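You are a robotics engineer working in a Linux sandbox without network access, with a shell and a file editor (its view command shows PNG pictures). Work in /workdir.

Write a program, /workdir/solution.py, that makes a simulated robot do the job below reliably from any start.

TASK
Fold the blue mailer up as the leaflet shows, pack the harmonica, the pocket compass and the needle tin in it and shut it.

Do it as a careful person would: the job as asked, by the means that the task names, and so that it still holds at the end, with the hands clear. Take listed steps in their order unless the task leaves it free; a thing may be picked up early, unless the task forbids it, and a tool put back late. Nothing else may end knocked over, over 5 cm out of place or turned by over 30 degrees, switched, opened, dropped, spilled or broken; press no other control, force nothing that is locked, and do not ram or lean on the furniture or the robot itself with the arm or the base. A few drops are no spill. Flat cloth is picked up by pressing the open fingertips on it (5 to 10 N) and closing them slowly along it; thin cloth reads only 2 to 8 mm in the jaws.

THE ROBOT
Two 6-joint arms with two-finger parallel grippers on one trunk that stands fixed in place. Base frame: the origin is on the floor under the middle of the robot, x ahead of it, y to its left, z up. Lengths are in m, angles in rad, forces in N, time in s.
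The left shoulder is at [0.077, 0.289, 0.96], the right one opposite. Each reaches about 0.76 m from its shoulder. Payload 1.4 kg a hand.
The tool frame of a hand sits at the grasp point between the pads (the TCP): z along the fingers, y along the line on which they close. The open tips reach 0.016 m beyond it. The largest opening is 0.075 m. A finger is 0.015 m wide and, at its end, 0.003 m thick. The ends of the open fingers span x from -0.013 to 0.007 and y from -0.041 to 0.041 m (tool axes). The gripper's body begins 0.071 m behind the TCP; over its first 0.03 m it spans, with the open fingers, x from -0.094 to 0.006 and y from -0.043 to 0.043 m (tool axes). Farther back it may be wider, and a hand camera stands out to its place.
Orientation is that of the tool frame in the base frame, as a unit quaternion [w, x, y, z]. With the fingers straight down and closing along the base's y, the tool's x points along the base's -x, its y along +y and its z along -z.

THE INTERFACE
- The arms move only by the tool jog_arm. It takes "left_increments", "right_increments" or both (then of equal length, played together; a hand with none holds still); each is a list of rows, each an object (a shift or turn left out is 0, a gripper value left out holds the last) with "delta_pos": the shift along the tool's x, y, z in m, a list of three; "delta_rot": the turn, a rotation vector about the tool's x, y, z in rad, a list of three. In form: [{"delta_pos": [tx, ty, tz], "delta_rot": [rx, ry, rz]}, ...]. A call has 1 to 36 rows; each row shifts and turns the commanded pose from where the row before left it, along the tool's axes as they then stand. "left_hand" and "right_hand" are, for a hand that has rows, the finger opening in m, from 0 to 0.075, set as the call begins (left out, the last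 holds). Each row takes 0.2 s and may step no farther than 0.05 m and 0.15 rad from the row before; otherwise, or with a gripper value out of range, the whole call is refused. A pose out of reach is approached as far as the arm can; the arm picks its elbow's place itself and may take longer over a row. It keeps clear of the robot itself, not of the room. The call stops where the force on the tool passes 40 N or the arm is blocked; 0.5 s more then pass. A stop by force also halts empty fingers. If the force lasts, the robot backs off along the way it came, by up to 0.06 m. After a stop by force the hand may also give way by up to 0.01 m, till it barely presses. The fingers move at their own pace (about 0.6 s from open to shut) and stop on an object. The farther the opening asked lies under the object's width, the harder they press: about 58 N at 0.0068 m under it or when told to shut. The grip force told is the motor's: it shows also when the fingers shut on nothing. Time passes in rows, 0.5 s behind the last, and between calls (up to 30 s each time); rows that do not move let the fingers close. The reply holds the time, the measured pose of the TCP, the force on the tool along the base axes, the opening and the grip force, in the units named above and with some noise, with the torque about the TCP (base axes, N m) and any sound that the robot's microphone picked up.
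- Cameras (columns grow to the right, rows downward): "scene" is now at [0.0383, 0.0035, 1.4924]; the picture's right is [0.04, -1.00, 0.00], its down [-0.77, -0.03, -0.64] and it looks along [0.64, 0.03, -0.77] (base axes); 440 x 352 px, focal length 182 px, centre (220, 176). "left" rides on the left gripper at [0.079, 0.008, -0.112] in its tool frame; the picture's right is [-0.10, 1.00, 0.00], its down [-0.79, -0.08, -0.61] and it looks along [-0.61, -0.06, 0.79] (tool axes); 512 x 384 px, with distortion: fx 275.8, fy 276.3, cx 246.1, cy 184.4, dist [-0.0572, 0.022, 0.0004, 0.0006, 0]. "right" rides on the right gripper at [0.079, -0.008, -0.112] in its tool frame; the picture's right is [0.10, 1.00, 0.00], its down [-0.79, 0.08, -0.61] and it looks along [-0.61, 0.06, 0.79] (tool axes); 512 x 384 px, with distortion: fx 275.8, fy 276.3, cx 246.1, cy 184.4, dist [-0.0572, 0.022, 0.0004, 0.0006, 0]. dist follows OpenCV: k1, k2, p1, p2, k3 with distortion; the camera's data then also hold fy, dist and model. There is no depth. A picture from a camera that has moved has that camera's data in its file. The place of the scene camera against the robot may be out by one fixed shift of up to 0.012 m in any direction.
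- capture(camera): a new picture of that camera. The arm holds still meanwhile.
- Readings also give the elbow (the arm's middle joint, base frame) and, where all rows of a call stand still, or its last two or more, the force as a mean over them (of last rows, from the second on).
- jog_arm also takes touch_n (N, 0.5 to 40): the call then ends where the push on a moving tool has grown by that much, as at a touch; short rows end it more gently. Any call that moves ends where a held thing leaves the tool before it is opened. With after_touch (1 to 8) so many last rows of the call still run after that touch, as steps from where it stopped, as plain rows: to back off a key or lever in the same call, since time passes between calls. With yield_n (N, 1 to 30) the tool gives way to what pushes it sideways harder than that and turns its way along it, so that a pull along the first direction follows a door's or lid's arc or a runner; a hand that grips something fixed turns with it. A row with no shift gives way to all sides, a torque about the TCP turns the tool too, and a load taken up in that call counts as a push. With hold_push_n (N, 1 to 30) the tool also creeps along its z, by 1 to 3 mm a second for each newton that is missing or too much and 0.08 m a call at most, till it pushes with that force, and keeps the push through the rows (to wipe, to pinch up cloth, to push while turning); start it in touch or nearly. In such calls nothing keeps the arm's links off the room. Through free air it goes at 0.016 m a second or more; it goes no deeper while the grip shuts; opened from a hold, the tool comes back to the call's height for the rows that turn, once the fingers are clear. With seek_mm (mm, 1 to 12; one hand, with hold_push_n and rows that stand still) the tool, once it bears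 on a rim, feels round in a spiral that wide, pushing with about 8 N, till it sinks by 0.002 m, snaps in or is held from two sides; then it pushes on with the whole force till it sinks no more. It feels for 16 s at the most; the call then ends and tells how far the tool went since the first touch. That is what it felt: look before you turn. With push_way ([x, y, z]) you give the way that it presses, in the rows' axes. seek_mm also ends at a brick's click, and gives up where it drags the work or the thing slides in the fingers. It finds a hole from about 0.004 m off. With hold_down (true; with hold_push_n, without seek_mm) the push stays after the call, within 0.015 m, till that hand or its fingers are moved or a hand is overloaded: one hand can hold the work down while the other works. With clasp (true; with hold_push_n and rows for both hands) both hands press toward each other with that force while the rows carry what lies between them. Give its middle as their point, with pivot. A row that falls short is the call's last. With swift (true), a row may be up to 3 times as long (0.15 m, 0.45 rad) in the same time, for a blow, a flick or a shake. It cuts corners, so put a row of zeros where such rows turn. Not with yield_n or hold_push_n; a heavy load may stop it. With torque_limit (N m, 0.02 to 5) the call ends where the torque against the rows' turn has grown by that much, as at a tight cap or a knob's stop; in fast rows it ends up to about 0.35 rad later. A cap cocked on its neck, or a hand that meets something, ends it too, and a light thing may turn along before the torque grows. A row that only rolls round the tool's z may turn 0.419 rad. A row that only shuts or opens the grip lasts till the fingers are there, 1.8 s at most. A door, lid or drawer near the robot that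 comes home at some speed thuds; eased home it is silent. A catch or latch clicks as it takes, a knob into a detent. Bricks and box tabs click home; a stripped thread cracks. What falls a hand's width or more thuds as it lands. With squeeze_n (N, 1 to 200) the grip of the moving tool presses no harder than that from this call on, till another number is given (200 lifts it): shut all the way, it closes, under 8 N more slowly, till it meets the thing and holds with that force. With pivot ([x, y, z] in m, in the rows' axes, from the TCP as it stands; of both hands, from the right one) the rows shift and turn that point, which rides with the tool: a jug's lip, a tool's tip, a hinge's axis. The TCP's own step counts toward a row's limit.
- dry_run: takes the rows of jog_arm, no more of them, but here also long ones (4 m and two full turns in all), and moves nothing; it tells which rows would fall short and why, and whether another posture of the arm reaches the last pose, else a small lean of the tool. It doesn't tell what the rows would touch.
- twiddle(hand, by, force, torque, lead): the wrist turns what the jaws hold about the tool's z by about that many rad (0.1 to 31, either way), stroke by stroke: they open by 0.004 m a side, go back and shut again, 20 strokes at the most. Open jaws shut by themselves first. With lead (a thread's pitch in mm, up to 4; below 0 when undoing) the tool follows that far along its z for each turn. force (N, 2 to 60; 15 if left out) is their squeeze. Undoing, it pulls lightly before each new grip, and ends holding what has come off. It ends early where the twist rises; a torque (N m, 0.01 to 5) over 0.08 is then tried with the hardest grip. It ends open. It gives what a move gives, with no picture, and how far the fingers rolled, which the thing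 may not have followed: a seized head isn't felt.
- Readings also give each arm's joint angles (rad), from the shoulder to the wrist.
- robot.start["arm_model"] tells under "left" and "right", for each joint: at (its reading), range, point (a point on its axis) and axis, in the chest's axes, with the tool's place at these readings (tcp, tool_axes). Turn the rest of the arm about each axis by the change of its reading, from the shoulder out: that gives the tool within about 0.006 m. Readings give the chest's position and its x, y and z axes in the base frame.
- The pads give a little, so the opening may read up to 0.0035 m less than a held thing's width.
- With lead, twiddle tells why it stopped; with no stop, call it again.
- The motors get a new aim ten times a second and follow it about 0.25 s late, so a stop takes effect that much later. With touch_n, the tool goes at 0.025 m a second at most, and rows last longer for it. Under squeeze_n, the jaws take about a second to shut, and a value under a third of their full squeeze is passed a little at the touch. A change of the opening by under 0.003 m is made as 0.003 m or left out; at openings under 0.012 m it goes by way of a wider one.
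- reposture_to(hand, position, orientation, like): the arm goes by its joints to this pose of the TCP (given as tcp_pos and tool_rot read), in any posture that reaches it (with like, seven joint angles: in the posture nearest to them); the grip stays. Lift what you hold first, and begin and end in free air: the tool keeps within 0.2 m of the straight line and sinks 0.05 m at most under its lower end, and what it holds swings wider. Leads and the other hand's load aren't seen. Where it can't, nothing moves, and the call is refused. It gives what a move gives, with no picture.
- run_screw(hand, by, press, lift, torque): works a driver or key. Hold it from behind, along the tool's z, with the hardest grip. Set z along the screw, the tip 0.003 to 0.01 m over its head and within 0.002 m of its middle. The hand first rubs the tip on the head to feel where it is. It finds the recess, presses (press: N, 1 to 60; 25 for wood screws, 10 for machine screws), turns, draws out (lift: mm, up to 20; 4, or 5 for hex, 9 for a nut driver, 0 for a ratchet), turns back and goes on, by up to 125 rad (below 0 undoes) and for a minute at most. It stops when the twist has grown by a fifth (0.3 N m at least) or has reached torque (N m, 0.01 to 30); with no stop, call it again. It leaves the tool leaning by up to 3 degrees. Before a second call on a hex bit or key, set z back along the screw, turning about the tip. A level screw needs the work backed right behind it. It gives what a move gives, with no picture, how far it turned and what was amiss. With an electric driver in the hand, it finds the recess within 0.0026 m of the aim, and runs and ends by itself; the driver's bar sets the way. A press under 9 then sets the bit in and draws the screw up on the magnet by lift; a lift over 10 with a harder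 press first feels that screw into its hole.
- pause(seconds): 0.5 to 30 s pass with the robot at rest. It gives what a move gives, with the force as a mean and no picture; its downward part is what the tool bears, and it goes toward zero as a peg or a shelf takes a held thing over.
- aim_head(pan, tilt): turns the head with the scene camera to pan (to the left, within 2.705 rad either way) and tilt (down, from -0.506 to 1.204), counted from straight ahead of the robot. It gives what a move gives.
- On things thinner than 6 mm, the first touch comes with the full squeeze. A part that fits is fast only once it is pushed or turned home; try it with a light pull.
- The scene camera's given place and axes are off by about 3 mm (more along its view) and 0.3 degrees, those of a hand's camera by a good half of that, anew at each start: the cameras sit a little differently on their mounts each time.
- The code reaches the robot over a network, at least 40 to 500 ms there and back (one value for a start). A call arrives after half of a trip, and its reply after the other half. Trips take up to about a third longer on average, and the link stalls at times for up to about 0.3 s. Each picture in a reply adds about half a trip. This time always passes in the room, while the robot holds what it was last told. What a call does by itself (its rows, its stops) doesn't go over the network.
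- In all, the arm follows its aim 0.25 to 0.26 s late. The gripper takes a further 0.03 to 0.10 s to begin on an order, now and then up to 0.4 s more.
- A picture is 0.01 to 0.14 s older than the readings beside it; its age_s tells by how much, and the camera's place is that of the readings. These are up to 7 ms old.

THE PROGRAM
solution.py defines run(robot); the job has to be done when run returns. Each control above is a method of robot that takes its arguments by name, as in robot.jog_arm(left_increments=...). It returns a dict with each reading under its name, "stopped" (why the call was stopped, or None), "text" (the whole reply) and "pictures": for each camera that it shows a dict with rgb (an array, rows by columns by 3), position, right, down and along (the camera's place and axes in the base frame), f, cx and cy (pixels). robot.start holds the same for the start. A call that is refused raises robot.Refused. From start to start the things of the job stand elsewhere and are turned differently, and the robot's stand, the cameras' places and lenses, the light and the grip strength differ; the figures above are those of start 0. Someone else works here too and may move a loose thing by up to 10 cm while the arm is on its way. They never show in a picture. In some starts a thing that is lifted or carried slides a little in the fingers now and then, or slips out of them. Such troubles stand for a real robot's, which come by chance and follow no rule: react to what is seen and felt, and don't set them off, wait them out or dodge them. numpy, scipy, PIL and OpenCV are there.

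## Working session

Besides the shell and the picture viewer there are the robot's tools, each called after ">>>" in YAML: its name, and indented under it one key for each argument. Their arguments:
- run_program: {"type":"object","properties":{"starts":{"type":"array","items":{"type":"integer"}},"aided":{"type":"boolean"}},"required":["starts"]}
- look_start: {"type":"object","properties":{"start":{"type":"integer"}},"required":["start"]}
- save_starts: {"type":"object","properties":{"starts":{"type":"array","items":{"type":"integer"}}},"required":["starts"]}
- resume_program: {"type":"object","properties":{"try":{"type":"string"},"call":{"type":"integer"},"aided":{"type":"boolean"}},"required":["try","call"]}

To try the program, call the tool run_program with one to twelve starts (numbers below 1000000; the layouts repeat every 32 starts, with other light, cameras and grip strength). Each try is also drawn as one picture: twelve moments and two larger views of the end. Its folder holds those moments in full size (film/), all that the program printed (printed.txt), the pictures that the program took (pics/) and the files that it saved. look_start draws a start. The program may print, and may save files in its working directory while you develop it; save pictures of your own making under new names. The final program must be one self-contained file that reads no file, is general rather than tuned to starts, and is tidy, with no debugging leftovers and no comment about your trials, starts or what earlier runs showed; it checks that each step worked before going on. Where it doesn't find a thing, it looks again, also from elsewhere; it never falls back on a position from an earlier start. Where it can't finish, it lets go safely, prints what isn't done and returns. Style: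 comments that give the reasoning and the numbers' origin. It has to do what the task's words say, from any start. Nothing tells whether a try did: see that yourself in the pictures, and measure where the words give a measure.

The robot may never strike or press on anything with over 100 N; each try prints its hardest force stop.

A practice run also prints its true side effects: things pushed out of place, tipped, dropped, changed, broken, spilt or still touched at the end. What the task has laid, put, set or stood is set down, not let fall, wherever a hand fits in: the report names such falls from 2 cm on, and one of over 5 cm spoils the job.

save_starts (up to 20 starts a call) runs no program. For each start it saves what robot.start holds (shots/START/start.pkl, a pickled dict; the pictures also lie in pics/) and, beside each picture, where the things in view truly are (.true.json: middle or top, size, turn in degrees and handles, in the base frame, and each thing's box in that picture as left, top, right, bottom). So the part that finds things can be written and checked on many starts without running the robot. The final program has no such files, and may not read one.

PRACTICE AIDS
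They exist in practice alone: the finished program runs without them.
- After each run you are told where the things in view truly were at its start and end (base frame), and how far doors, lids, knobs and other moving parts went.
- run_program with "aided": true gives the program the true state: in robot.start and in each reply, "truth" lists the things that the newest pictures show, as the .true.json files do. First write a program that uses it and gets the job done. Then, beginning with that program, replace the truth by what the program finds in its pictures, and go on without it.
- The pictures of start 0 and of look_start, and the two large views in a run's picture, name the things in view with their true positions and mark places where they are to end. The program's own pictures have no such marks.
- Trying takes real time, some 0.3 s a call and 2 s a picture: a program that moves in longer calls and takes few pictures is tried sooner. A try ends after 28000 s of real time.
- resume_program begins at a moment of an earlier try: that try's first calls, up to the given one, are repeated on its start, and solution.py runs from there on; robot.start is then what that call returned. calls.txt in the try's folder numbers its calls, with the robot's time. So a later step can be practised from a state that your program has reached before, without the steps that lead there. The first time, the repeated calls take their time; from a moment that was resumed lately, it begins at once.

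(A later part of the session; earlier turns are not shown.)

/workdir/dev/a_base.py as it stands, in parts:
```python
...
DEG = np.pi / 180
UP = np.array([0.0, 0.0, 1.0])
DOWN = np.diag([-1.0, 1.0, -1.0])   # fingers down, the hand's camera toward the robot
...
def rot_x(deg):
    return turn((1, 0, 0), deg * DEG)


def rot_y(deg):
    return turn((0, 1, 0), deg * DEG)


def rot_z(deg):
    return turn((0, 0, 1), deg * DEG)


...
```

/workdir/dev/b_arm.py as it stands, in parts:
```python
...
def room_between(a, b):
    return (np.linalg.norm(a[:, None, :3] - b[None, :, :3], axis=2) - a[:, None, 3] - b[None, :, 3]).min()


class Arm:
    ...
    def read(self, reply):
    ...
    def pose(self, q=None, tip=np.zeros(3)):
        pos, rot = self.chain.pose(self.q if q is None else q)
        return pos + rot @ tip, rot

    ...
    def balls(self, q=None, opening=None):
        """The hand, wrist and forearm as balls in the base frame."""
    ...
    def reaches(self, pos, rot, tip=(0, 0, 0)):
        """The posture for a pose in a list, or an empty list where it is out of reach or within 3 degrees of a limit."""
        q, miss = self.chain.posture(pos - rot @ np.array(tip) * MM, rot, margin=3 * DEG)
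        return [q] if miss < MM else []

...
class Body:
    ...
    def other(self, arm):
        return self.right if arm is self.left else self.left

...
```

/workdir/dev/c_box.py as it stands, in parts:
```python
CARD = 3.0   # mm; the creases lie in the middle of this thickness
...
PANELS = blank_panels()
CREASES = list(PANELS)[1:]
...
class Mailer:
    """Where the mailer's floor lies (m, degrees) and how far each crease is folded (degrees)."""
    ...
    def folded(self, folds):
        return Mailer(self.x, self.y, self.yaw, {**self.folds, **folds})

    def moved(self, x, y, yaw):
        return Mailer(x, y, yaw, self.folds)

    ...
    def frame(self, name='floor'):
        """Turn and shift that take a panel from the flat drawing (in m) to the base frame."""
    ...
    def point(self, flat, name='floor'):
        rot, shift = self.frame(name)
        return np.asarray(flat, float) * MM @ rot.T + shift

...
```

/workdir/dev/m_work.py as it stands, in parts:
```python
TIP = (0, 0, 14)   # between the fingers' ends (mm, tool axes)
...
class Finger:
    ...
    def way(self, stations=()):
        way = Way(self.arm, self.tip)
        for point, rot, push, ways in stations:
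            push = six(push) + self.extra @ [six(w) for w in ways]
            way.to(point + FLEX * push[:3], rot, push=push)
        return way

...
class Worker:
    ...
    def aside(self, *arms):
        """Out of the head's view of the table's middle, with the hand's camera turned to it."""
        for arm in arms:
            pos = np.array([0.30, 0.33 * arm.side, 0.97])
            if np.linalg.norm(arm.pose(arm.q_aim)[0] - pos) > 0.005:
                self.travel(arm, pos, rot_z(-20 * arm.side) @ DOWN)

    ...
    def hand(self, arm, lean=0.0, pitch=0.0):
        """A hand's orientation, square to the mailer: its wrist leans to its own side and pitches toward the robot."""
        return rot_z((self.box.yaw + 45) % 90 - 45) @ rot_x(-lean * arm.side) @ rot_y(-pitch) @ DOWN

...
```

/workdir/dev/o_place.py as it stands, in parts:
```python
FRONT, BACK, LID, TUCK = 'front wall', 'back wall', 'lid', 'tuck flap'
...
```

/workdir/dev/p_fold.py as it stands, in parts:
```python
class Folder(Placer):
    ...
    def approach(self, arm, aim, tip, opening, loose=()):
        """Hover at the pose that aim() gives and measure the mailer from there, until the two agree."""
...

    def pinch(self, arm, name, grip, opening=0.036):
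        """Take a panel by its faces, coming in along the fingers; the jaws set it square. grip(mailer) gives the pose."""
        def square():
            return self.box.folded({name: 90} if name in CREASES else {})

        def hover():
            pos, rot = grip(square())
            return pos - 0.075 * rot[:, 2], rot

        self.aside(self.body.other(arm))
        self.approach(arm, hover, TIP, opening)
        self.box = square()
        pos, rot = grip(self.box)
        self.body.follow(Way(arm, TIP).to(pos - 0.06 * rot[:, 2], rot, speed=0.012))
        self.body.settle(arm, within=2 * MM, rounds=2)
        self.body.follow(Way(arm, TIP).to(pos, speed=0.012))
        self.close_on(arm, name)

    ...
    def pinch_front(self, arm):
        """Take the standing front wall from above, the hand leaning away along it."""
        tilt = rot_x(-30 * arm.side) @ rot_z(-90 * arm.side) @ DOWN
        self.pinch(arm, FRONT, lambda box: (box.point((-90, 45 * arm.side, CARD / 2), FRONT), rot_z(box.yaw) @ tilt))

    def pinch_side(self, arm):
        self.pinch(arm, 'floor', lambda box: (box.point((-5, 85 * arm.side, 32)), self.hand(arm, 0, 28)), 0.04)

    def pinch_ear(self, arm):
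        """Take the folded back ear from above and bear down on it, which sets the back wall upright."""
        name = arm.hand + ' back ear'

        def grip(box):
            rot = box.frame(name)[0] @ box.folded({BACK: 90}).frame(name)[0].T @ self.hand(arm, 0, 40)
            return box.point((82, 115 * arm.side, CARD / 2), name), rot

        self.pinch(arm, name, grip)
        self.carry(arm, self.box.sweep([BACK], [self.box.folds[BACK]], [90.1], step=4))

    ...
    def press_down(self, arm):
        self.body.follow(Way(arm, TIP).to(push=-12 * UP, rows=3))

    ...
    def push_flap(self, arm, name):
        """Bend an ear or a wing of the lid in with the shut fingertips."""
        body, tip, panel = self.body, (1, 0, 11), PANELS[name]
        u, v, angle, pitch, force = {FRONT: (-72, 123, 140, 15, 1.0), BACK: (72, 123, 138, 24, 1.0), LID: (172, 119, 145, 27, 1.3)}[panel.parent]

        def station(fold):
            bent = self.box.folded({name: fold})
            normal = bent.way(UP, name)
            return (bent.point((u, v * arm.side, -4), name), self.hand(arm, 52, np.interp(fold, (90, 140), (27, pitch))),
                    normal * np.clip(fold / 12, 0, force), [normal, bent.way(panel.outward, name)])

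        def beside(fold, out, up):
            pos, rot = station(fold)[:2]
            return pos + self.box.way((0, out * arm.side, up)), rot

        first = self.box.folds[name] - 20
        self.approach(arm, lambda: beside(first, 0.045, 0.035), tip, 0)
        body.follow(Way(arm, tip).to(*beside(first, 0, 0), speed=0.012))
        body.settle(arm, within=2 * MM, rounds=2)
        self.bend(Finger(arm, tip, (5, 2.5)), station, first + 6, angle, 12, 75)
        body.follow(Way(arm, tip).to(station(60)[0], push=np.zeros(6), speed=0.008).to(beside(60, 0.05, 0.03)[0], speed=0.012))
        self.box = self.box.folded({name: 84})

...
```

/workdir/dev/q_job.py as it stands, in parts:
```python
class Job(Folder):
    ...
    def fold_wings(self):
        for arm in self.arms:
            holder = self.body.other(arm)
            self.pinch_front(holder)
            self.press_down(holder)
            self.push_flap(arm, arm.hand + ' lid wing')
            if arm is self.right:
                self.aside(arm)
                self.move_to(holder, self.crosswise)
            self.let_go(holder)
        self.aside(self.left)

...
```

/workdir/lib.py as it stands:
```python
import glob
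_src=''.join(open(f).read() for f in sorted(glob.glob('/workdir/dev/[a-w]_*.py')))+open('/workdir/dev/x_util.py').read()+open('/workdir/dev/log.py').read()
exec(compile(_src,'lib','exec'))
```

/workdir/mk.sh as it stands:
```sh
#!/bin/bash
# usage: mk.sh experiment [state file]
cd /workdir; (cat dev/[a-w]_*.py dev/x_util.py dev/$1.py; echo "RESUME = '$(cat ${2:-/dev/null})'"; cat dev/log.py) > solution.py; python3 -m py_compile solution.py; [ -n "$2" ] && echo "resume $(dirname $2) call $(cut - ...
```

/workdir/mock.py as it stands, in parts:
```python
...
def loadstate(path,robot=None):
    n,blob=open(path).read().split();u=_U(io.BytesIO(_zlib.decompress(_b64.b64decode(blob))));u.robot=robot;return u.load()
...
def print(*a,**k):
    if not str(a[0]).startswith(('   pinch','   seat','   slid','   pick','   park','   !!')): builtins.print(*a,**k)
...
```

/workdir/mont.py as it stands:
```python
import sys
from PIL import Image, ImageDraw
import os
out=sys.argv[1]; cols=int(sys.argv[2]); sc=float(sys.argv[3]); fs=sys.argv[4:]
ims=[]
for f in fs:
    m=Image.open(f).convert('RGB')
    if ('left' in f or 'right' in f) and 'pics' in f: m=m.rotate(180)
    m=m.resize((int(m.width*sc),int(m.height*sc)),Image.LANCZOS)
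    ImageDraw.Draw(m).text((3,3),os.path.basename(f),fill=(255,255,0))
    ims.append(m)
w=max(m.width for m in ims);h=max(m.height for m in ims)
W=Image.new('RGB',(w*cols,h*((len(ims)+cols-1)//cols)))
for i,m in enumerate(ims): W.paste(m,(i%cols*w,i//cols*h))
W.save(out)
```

```bash
cd /workdir && python3 mont.py v/a.png 3 1.0 $(ls runs/070_start13/pics/*.png | awk -F/ '{n=$NF; sub(/_.*/,"",n); print n+0, $0}' | sort -n | awk '$1>=240 && $1<=300 {print $2}' | head -9); ls runs/070_start13/pics/*.png | awk -F/ '{print $NF}' | sort -n | tr '\n' ' ' | cut -c1-1500
```

```text
670_scene.png 671_left.png 672_right.png 688_scene.png 689_left.png 690_right.png 694_scene.png 695_left.png 696_right.png 730_scene.png 731_left.png 732_right.png 773_scene.png 774_left.png 775_right.png 780_scene.png 781_left.png 782_right.png 797_scene.png 798_left.png 799_right.png 830_scene.png 831_left.png 832_right.png 873_scene.png 874_left.png 875_right.png 878_scene.png 879_left.png 880_right.png 885_right.png 899_right.png 912_right.png 915_right.png 930_right.png 946_right.png 952_left.png 974_left.png 979_left.png 989_left.png 1006_left.png 1010_scene.png 1011_left.png 1012_right.png 1025_scene.png 1026_left.png 1027_right.png 1033_left.png 1035_left.png 1037_left.png 1039_left.png 1041_left.png 1043_left.png 1045_left.png 1047_left.png 1049_left.png 1051_left.png 1053_left.png 1055_left.png 1057_left.png 1059_left.png 1061_left.png 1063_left.png 1065_left.png 1067_left.png 1069_left.png 1072_left.png 1074_left.png 1076_left.png 1078_left.png 1080_left.png 1082_left.png 1092_scene.png 1093_left.png 1094_right.png 1109_scene.png 1110_left.png 1111_right.png 1116_right.png 1118_right.png 1120_right.png 1122_right.png 1124_right.png 1126_right.png 1128_right.png 1130_right.png 1132_right.png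 1134_right.png 1136_right.png 1138_right.png 1140_right.png 1142_right.png 1144_right.png 1146_right.png 1148_right.png 1150_right.png 1152_right.png 1155_right.png 1157_right.png 1159_right.png 1161_right.png 1163_right.png 1165_right.png 1181_scene.png 1182_left.png 1183_rightTraceback (most recent call last):
  File "/workdir/mont.py", line 12, in <module>
    w=max(m.width for m in ims);h=max(m.height for m in ims)
ValueError: max() iterable argument is empty
```

View /workdir/v/a.png

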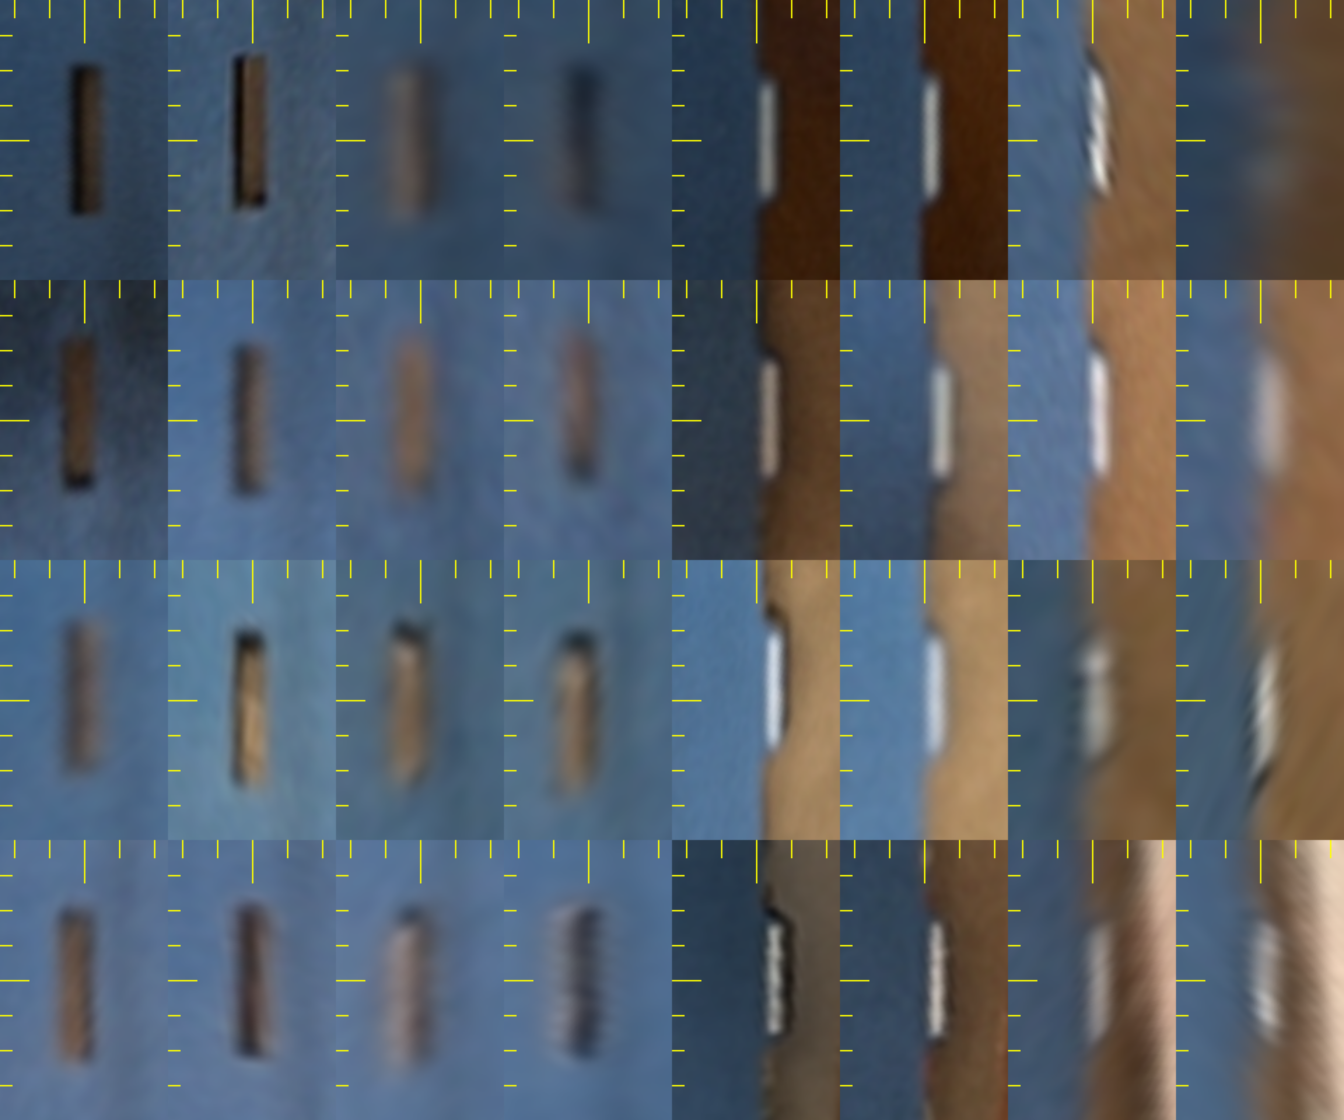

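```bash
cd /workdir && p=runs/070_start13/pics; python3 mont.py v/a.png 3 0.9 $p/899_right.png $p/912_right.png $p/930_right.png $p/946_right.png $p/989_left.png $p/1006_left.png $p/1033_left.png $p/1047_left.png $p/1130_right.png
```

```text
(no output)
```

View /workdir/v/a.png

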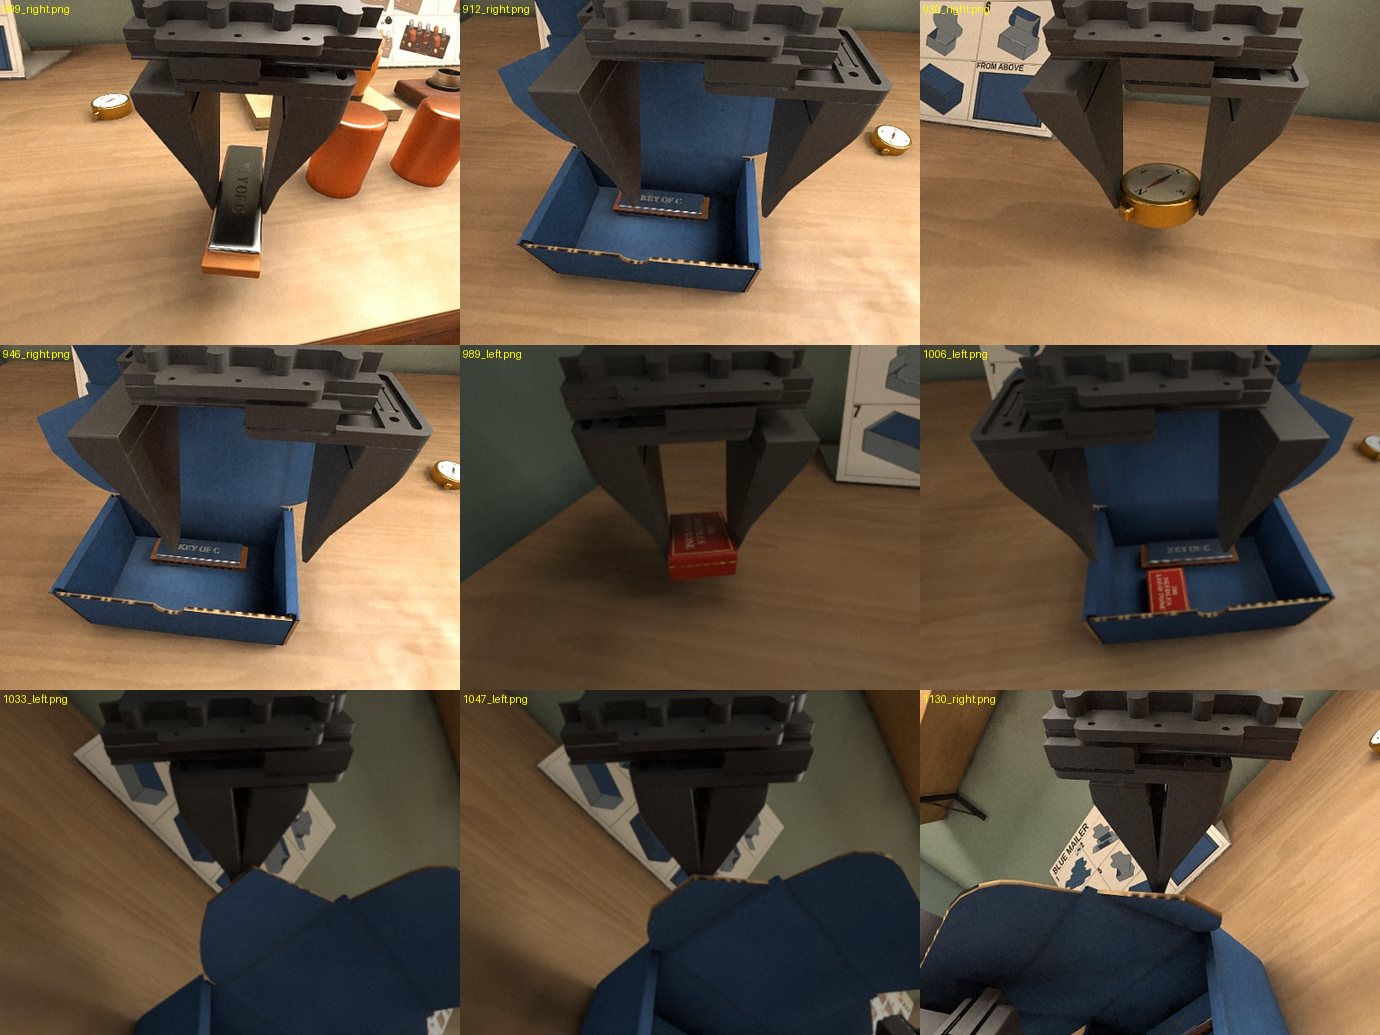

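```bash
cd /workdir && cat > wing.py <<'E'
exec(open('/workdir/mock.py').read().split("if __name__")[0])
J=loadstate('runs/070_start13/state_pack_all.txt')
box=J.box.moved(.42,0,0).folded({LID:-5,TUCK:10,BACK:90});J.box=box
def cl(b,names): return cKDTree(np.vstack([b.point(PANELS[n].cloud,n) for n in names]))
arm=J.left;name='left lid wing'
for lean,pitch,spin in ((52,27,0),(52,15,0),(52,40,0),(65,27,0),(65,15,0),(65,40,0),(52,27,30),(52,27,-30),(65,15,-30),(65,15,-60),(65,0,-60),(65,0,-90),(65,20,-90),(75,20,-45)):
    out=[]
    for fold in (-20,0,45,90,120,145):
        b=box.folded({name:fold});p=b.point((172,119,-4),name);R=J.hand(arm,lean,pitch)@rot_z(spin)
        q=arm.reaches(p,R,(1,0,11))
        if not q: out.append('  ---  ');continue
        B=arm.balls(q[0],0)
        g1=(cl(b,[LID,TUCK,BACK,'left wall top','left outer wall']).query(B[:,:3])[0]-B[:,3]).min()-.0015
        far=np.linalg.norm(B[:,:3]-p,axis=1)>.018
        g2=(cl(b,[name]).query(B[far,:3])[0]-B[far,3]).min()-.0015
        out.append('%3.0f/%3.0f'%(g1*1e3,g2*1e3))
    print(lean,pitch,spin,' '.join(out))
print('holder')
h=J.right
for lean in (20,30,45,60):
  for yaw in (-90,90):
    for v in (30,45):
        R=box.frame(TUCK)[0]@box.folded({LID:0,TUCK:0}).frame(TUCK)[0].T@rot_x(-lean*h.side)@rot_z(yaw*h.side)@DOWN
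        p=box.point((228,v*h.side,1.5),TUCK);q=h.reaches(p,R,TIP)
        if not q: print(lean,yaw,v,'no');continue
        H=h.balls(q[0],.003);o=[]
        for fold in (0,90,145):
            b=box.folded({name:fold});qq=arm.reaches(b.point((172,119,-4),name),J.hand(arm,52,27),(1,0,11))
            o.append(room_between(H,arm.balls(qq[0],0))*1e3)
        b=box.folded({'right lid wing':88})
        print(lean,yaw,v,np.round(q[0]/DEG),np.round(o),'own wing %.0f'%((cl(b,['right lid wing']).query(H[:,:3])[0]-H[:,3]).min()*1e3),'palm %.0f'%((cl(b,[TUCK]).query(H[H[:,3]>.0125,:3])[0]-H[H[:,3]>.0125,3]).min()*1e3))
E
python3 wing.py
```

```text
52 27 0  36/ -2  36/ -4  37/  1  38/ 10  26/ 11  10/  7
52 15 0  36/ -4  36/ -5  37/  4  32/ 11  17/  8  -1/ -1
52 40 0  36/ -3  36/ -1  37/ -1  38/  9  34/ 14  22/ 10
65 27 0  37/  0  37/ -2  37/  5  38/ 14  27/ 14  13/  8
65 15 0  37/ -2  37/ -2  37/  7  36/ 15  19/ 11   5/  2
65 40 0  37/ -1  37/  0  37/  2  38/ 12  35/ 17  21/ 12
52 27 30  36/ -3  36/ -2  37/ -1  37/  9  22/  9   4/  6
52 27 -30  37/ -2  37/ -4  36/  4  37/ 13  28/ 14  14/  9
65 15 -30  38/ -2  37/  0  37/ 10  36/ 17  22/ 13   6/  5
65 15 -60  37/  0  38/  2  37/  9  36/ 19  28/ 16  12/  9
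65 0 -60  37/  2  38/  3  36/ 12  33/ 18  20/ 12   4/  3
65 0 -90  37/  2  38/  2  36/ 10  34/ 19  25/ 13  12/  5
65 20 -90   ---     ---     ---     ---     ---     ---  
75 20 -45  37/  1  38/  2  37/  9  36/ 19  27/ 16  11/  8
holder
20 -90 30 [ 31.  46.  50.  71.  75. -55.] [134. 108.  76.] own wing 47 palm 29
20 -90 45 [ 29.  44.  55.  69.  74. -57.] [148. 121.  88.] own wing 35 palm 31
20 90 30 [ 21.  37.  74.  60.  73. 115.] [152. 123.  89.] own wing 38 palm 25
20 90 45 [ 20.  35.  76.  60.  72. 113.] [166. 136. 102.] own wing 34 palm 32
30 -90 30 [ 28.  39.  64.  60.  65. -57.] [154. 125.  91.] own wing 47 palm 26
30 -90 45 [ 26.  38.  67.  59.  65. -58.] [167. 138. 103.] own wing 34 palm 32
30 90 30 [ 18.  35.  81.  51.  63. 114.] [153. 124.  90.] own wing 31 palm 24
30 90 45 [ 17.  34.  83.  51.  62. 111.] [167. 137. 102.] own wing 30 palm 33
45 -90 30 [ 23.  33.  79.  45.  51. -57.] [154. 125.  91.] own wing 43 palm 24
45 -90 45 [ 21.  32.  80.  46.  50. -60.] [168. 138. 103.] own wing 33 palm 33
45 90 30 [ 15.  35.  90.  38.  48. 113.] [153. 124.  90.] own wing 21 palm 24
45 90 45 [ 13.  35.  91.  40.  47. 110.] [167. 137. 102.] own wing 21 palm 37
60 -90 30 [ 18.  31.  91.  28.  35. -55.] [154. 125.  91.] own wing 37 palm 24
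60 -90 45 [ 16.  30.  91.  30.  35. -58.] [168. 138. 103.] own wing 30 palm 37
60 90 30 no
60 90 45 [ 10.  38.  97.  25.  32. 112.] [168. 138. 103.] own wing 11 palm 42
```

```bash
cd /workdir && python3 - <<'E'
s=open('dev/p_fold.py').read()
s=s.replace('''    def pinch(self, arm, name, grip, opening=0.036):
        """Take a panel by its faces, coming in along the fingers; the jaws set it square. grip(mailer) gives the pose."""
        def square():
            return self.box.folded({name: 90} if name in CREASES else {})

        def hover():
            pos, rot = grip(square())
            return pos - 0.075 * rot[:, 2], rot

        self.aside(self.body.other(arm))
        self.approach(arm, hover, TIP, opening)
        self.box = square()
''','''    def pinch(self, arm, name, grip, opening, folds):
        """Take a panel by its faces, coming in along the fingers. The jaws set the creases to these folds.
        grip(mailer) gives the pose."""
        def hover():
            pos, rot = grip(self.box.folded(folds))
            return pos - 0.075 * rot[:, 2], rot

        self.aside(self.body.other(arm))
        self.approach(arm, hover, TIP, opening)
        self.box = self.box.folded(folds)
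''')
s=s.replace('''rot_z(box.yaw) @ tilt))

    def pinch_side(self, arm):
        self.pinch(arm, 'floor', lambda box: (box.point((-5, 85 * arm.side, 32)), self.hand(arm, 0, 28)), 0.04)
''','''rot_z(box.yaw) @ tilt), 0.036, {FRONT: 90})

    def pinch_tuck(self, arm):
        """Take the tuck flap from above. That holds the lid, leaning back a little so that its wings clear the sides."""
        tilt = rot_y(-10) @ rot_x(-30 * arm.side) @ rot_z(-90 * arm.side) @ DOWN
        self.pinch(arm, TUCK, lambda box: (box.point((232, 35 * arm.side, CARD / 2), TUCK), rot_z(box.yaw) @ tilt), 0.06, {LID: -6, TUCK: 16})

    def pinch_side(self, arm):
        self.pinch(arm, 'floor', lambda box: (box.point((-5, 85 * arm.side, 32)), self.hand(arm, 0, 28)), 0.04, {})
''')
s=s.replace("self.pinch(arm, name, grip)\n","self.pinch(arm, name, grip, 0.036, {name: 90})\n")
s=s.replace("LID: (172, 119, 145, 27, 1.3)}","LID: (172, 119, 142, 36, 1.3)}")
open('dev/p_fold.py','w').write(s)
s=open('dev/q_job.py').read()
s=s.replace('''            self.pinch_front(holder)
            self.press_down(holder)
            self.push_flap(arm, arm.hand + ' lid wing')
''','''            self.pinch_tuck(holder)
            self.push_flap(arm, arm.hand + ' lid wing')
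''')
open('dev/q_job.py','w').write(s)
E
python3 - <<'E'
exec(open('/workdir/lib.py').read())
b=Mailer(.42,0,0,{BACK:90,LID:-6,TUCK:16});print(b.way((1,0,0),TUCK),rot_y(-10)@UP)
E
./mk.sh e3 runs/070_start13/state_pack_all.txt; python3 mock.py runs/070_start13/state_pack_all.txt 2>&1 | tail -12
```

```text
[-0.2  0.   1. ] [-0.2  0.   1. ]
resume runs/070_start13 call 950
#### runs/070_start13/state_pack_all.txt
     ! hands told 15 shut<<module>
```

>>> resume_program:
  try: "runs/070_start13"
  call: 950
  aided: true

```text
start 13: the program ran to its end; ended at 1162 s after 20 calls; force stops 0; side effects: order box right dust is still touched; pocket compass was let fall 2 cm into its place; picture: runs/071_start13/film.png
truly, at the start (base frame, m): blue mailer middle [0.469, 0.072, 0.741], turned -18.0 degrees; harmonica middle [0.422, -0.323, 0.748], turned 170.0 degrees; blue mailer inside top [0.47, 0.076, 0.743], turned -18.0 degrees; pocket compass middle [0.459, -0.174, 0.748], turned 68.0 degrees; needle tin middle [0.533, 0.516, 0.748], turned 133.0 degrees; blue mailer left front ear middle [0.341, 0.027, 0.741], turned to -0.0 degrees (shut 90.0, open 0.0); blue mailer front wall middle [0.443, -0.007, 0.741], turned to 0.0 degrees (shut 90.0, open 0.0); blue mailer left inner wall middle [0.289, 0.129, 0.741], turned to -0.0 degrees (shut 90.0, open 0.0); blue mailer left wall top middle [0.321, 0.119, 0.741], turned to -0.0 degrees (shut 90.0, open 0.0); blue mailer left outer wall middle [0.354, 0.108, 0.741], turned to -0.0 degrees (shut 90.0, open 0.0); blue mailer left back ear middle [0.391, 0.182, 0.741], turned to 0.0 degrees (shut 90.0, open 0.0); blue mailer left lid wing middle [0.424, 0.259, 0.741], turned to 0.0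 degrees (shut 90.0, open 0.0); blue mailer right front ear middle [0.546, -0.039, 0.741], turned to -0.0 degrees (shut 90.0, open 0.0); blue mailer back wall middle [0.494, 0.151, 0.741], turned to -0.0 degrees (shut 90.0, open 0.0); blue mailer lid middle [0.519, 0.228, 0.741], turned to -0.0 degrees (shut 90.0, open 0.0); blue mailer right outer wall middle [0.583, 0.035, 0.741], turned to -0.0 degrees (shut 90.0, open 0.0)
truly, at the end (base frame, m): blue mailer middle [0.407, 0.087, 0.741], turned -95.0 degrees; harmonica middle [0.442, 0.077, 0.751], turned -95.0 degrees; blue mailer inside top [0.411, 0.086, 0.743], turned -95.0 degrees; pocket compass middle [0.297, 0.164, 0.748], turned 48.0 degrees; needle tin middle [0.407, 0.11, 0.751], turned 175.0 degrees; blue mailer right outer wall middle [0.399, -0.002, 0.773], turned to 89.6 degrees (shut 90.0, open 0.0); blue mailer right inner wall middle [0.4, 0.005, 0.774], turned to 87.1 degrees (shut 90.0, open 0.0); blue mailer right wall top middle [0.4, 0.002, 0.804], turned to 92.2 degrees (shut 90.0, open 0.0); blue mailer right lid wing middle [0.459, -0.018, 0.854], turned to -1.5 degrees (shut 90.0, open 0.0); blue mailer back wall middle [0.458, 0.082, 0.773], turned to 89.1 degrees (shut 90.0, open 0.0); blue mailer front wall middle [0.355, 0.091, 0.773], turned to 89.6 degrees (shut 90.0, open 0.0); blue mailer lid middle [0.466, 0.082, 0.854], turned to -7.6 degrees (shut 90.0, open 0.0); blue mailer left inner wall middle [0.413, 0.168, 0.773], turned to 86.3 degrees (shut 90.0, open 0.0); blue mailer tuck flap middle [0.47, 0.081, 0.931], turned to 16.1 degrees (shut 90.0, open 0.0); blue mailer left outer wall middle [0.414, 0.175, 0.773], turned to 89.6 degrees (shut 90.0, open 0.0); blue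 mailer left wall top middle [0.414, 0.171, 0.804], turned to 93.0 degrees (shut 90.0, open 0.0)
truly, parts that move: blue mailer left front ear turns from 90 (shut) to 0 (open) degrees: -0 at the start, -0 to 90 on the way, 89.4 at the end; blue mailer front wall turns from 90 (shut) to 0 (open) degrees: 0 at the start, 0 to 89.6 on the way, 89.6 at the end; blue mailer left inner wall turns from 90 (shut) to 0 (open) degrees: -0 at the start, -0.1 to 109.7 on the way, 86.3 at the end; blue mailer left wall top turns from 90 (shut) to 0 (open) degrees: -0 at the start, -0 to 99.7 on the way, 93 at the end; blue mailer left outer wall turns from 90 (shut) to 0 (open) degrees: -0 at the start, -0 to 90.4 on the way, 89.6 at the end; blue mailer left back ear turns from 90 (shut) to 0 (open) degrees: 0 at the start, 0 to 91.2 on the way, 89.4 at the end; blue mailer left lid wing turns from 90 (shut) to 0 (open) degrees: 0 at the start, -0.1 to 0 on the way, -0.1 at the end; blue mailer right front ear turns from 90 (shut) to 0 (open) degrees: -0 at the start, -0 to 90.1 on the way, 89.4 at the end
TROUBLE the right hand has missed the tuck flap @ close_on:1548<pinch:1538<pinch_tuck:1560<fold_wings:1895<steps:2019
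```

```bash
cd /workdir; cut -c1-250 runs/071_start13/notes.txt; cat runs/071_start13/log.txt; p=runs/071_start13/pics; python3 mont.py v/a.png 3 0.9 $(ls $p/*.png | sort -t/ -k4 -n | tail -6)
```

```text
950 ===== fold_wings
952    .. right ahead 304 mm 30 deg [-47.  11.   6.   1. -49. -32.]
953    .. right ahead 304 mm 30 deg [-47.  11.   7.   1. -49. -31.]
954    .. right ahead 312 mm 30 deg [-86.  54. -32.  31. -88. -56.]
957 M pinch<pinch_tuck err 3 -3 0.3 (prior 11 -3 -0.2) fw=90 bw=89 l=-8 tf=16(+7) lfe=89 lbe=89 low=90(+4) lwt=94 liw=86(+4) rfe=89 rbe=90 row=90(-3) rwt=93 riw=86(+4) misfit 0.11
960 M pinch<pinch_tuck err 3 -3 0.4 (prior 11 -3 -0.2) fw=90 bw=89 l=-8 tf=16(+7) lfe=89 lbe=89 low=90(+4) lwt=94 liw=86(+4) rfe=89 rbe=90 row=90(-3) rwt=93 riw=86(+4) misfit 0.11
961    .. right ahead 301 mm 30 deg [-54.  87. -74.  59. -54. -50.]
962    .. right ahead 298 mm 29 deg [-39.  87. -81.  67. -35. -50.]
963    .. right ahead 282 mm 27 deg [ -31.  126. -135.   93.  -17.  -68.]
964    .. right ahead 268 mm 30 deg [ -23.  105. -129.   95.    3.  -61.]
965    .. right ahead 283 mm 36 deg [-23.  74. -96.  74.  -3. -33.]
966    .. right ahead 283 mm 36 deg [-23.  73. -96.  73.  -3. -33.]
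967    .. right ahead 264 mm 31 deg [-25.  69. -92.  64.  -5. -29.]
968    .. right ahead 262 mm 30 deg [-25.  73. -96.  64. -11. -31.]
969    .. right ahead 253 mm 30 deg [-24.  74. -97.  67. -10. -35.]
970    .. right ahead 249 mm 30 deg [-25.  72. -97.  67.  -9. -33.]
970    pinch tuck flap right 0.0
970 TROUBLE the right hand has missed the tuck flap @ close_on:1548<pinch:1538<pinch_tuck:1560<fold_wings:1895<steps:2019
951 1145.0 l L[0 0 0] 75.0 R[0 1 0] 74.9 travel:1076<aside:1083<pinch:1531
952 1148.4 r L[0 0 1] 75.0 R[ 0 -2 -2] 59.9 travel:1076<approach:1503<pinch:1532
953 1149.2 r L[ 0 -1 -1] 75.0 R[ 0 -2 -1] 59.9 rest:381<settle:385<approach:1504
954 1150.1 r L[0 1 1] 75.0 R[ 0 -1  2] 59.9 rest:381<settle:402<approach:1504
961 1152.2 r L[0 0 1] 75.0 R[1 1 1] 59.9 pinch:1535<pinch_tuck:1560<fold_wings:1895
962 1153.0 r L[0 0 1] 75.0 R[1 0 0] 59.9 rest:381<settle:385<pinch:1536
963 1154.0 r L[0 0 1] 75.0 R[ 0  2 -1] 59.9 rest:381<settle:402<pinch:1536
964 1155.3 r L[0 0 1] 75.0 R[-2  0  0] 59.9 rest:381<settle:402<pinch:1536
965 1156.9 r L[0 1 0] 75.0 R[-1 -3  6] 60.2 pinch:1537<pinch_tuck:1560<fold_wings:1895
966 1157.7 r L[0 0 1] 75.0 R[-1 -3  6] 60.3 rest:381<settle:385<close_on:1543
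967 1158.7 r L[1 0 0] 75.0 R[0 0 2] 60.5 rest:381<settle:402<close_on:1543
968 1159.6 r L[-1 -1  0] 75.0 R[1 1 0] 59.9 rest:381<settle:402<close_on:1543
969 1160.9 r L[0 0 1] 75.0 R[-1  0  1] 9.5 rest:381<close_on:1544<pinch:1538
970 1162.1 r L[ 0 -1  0] 75.0 R[-2 -1  0] 0.0 rest:381<close_on:1545<pinch:1538
```

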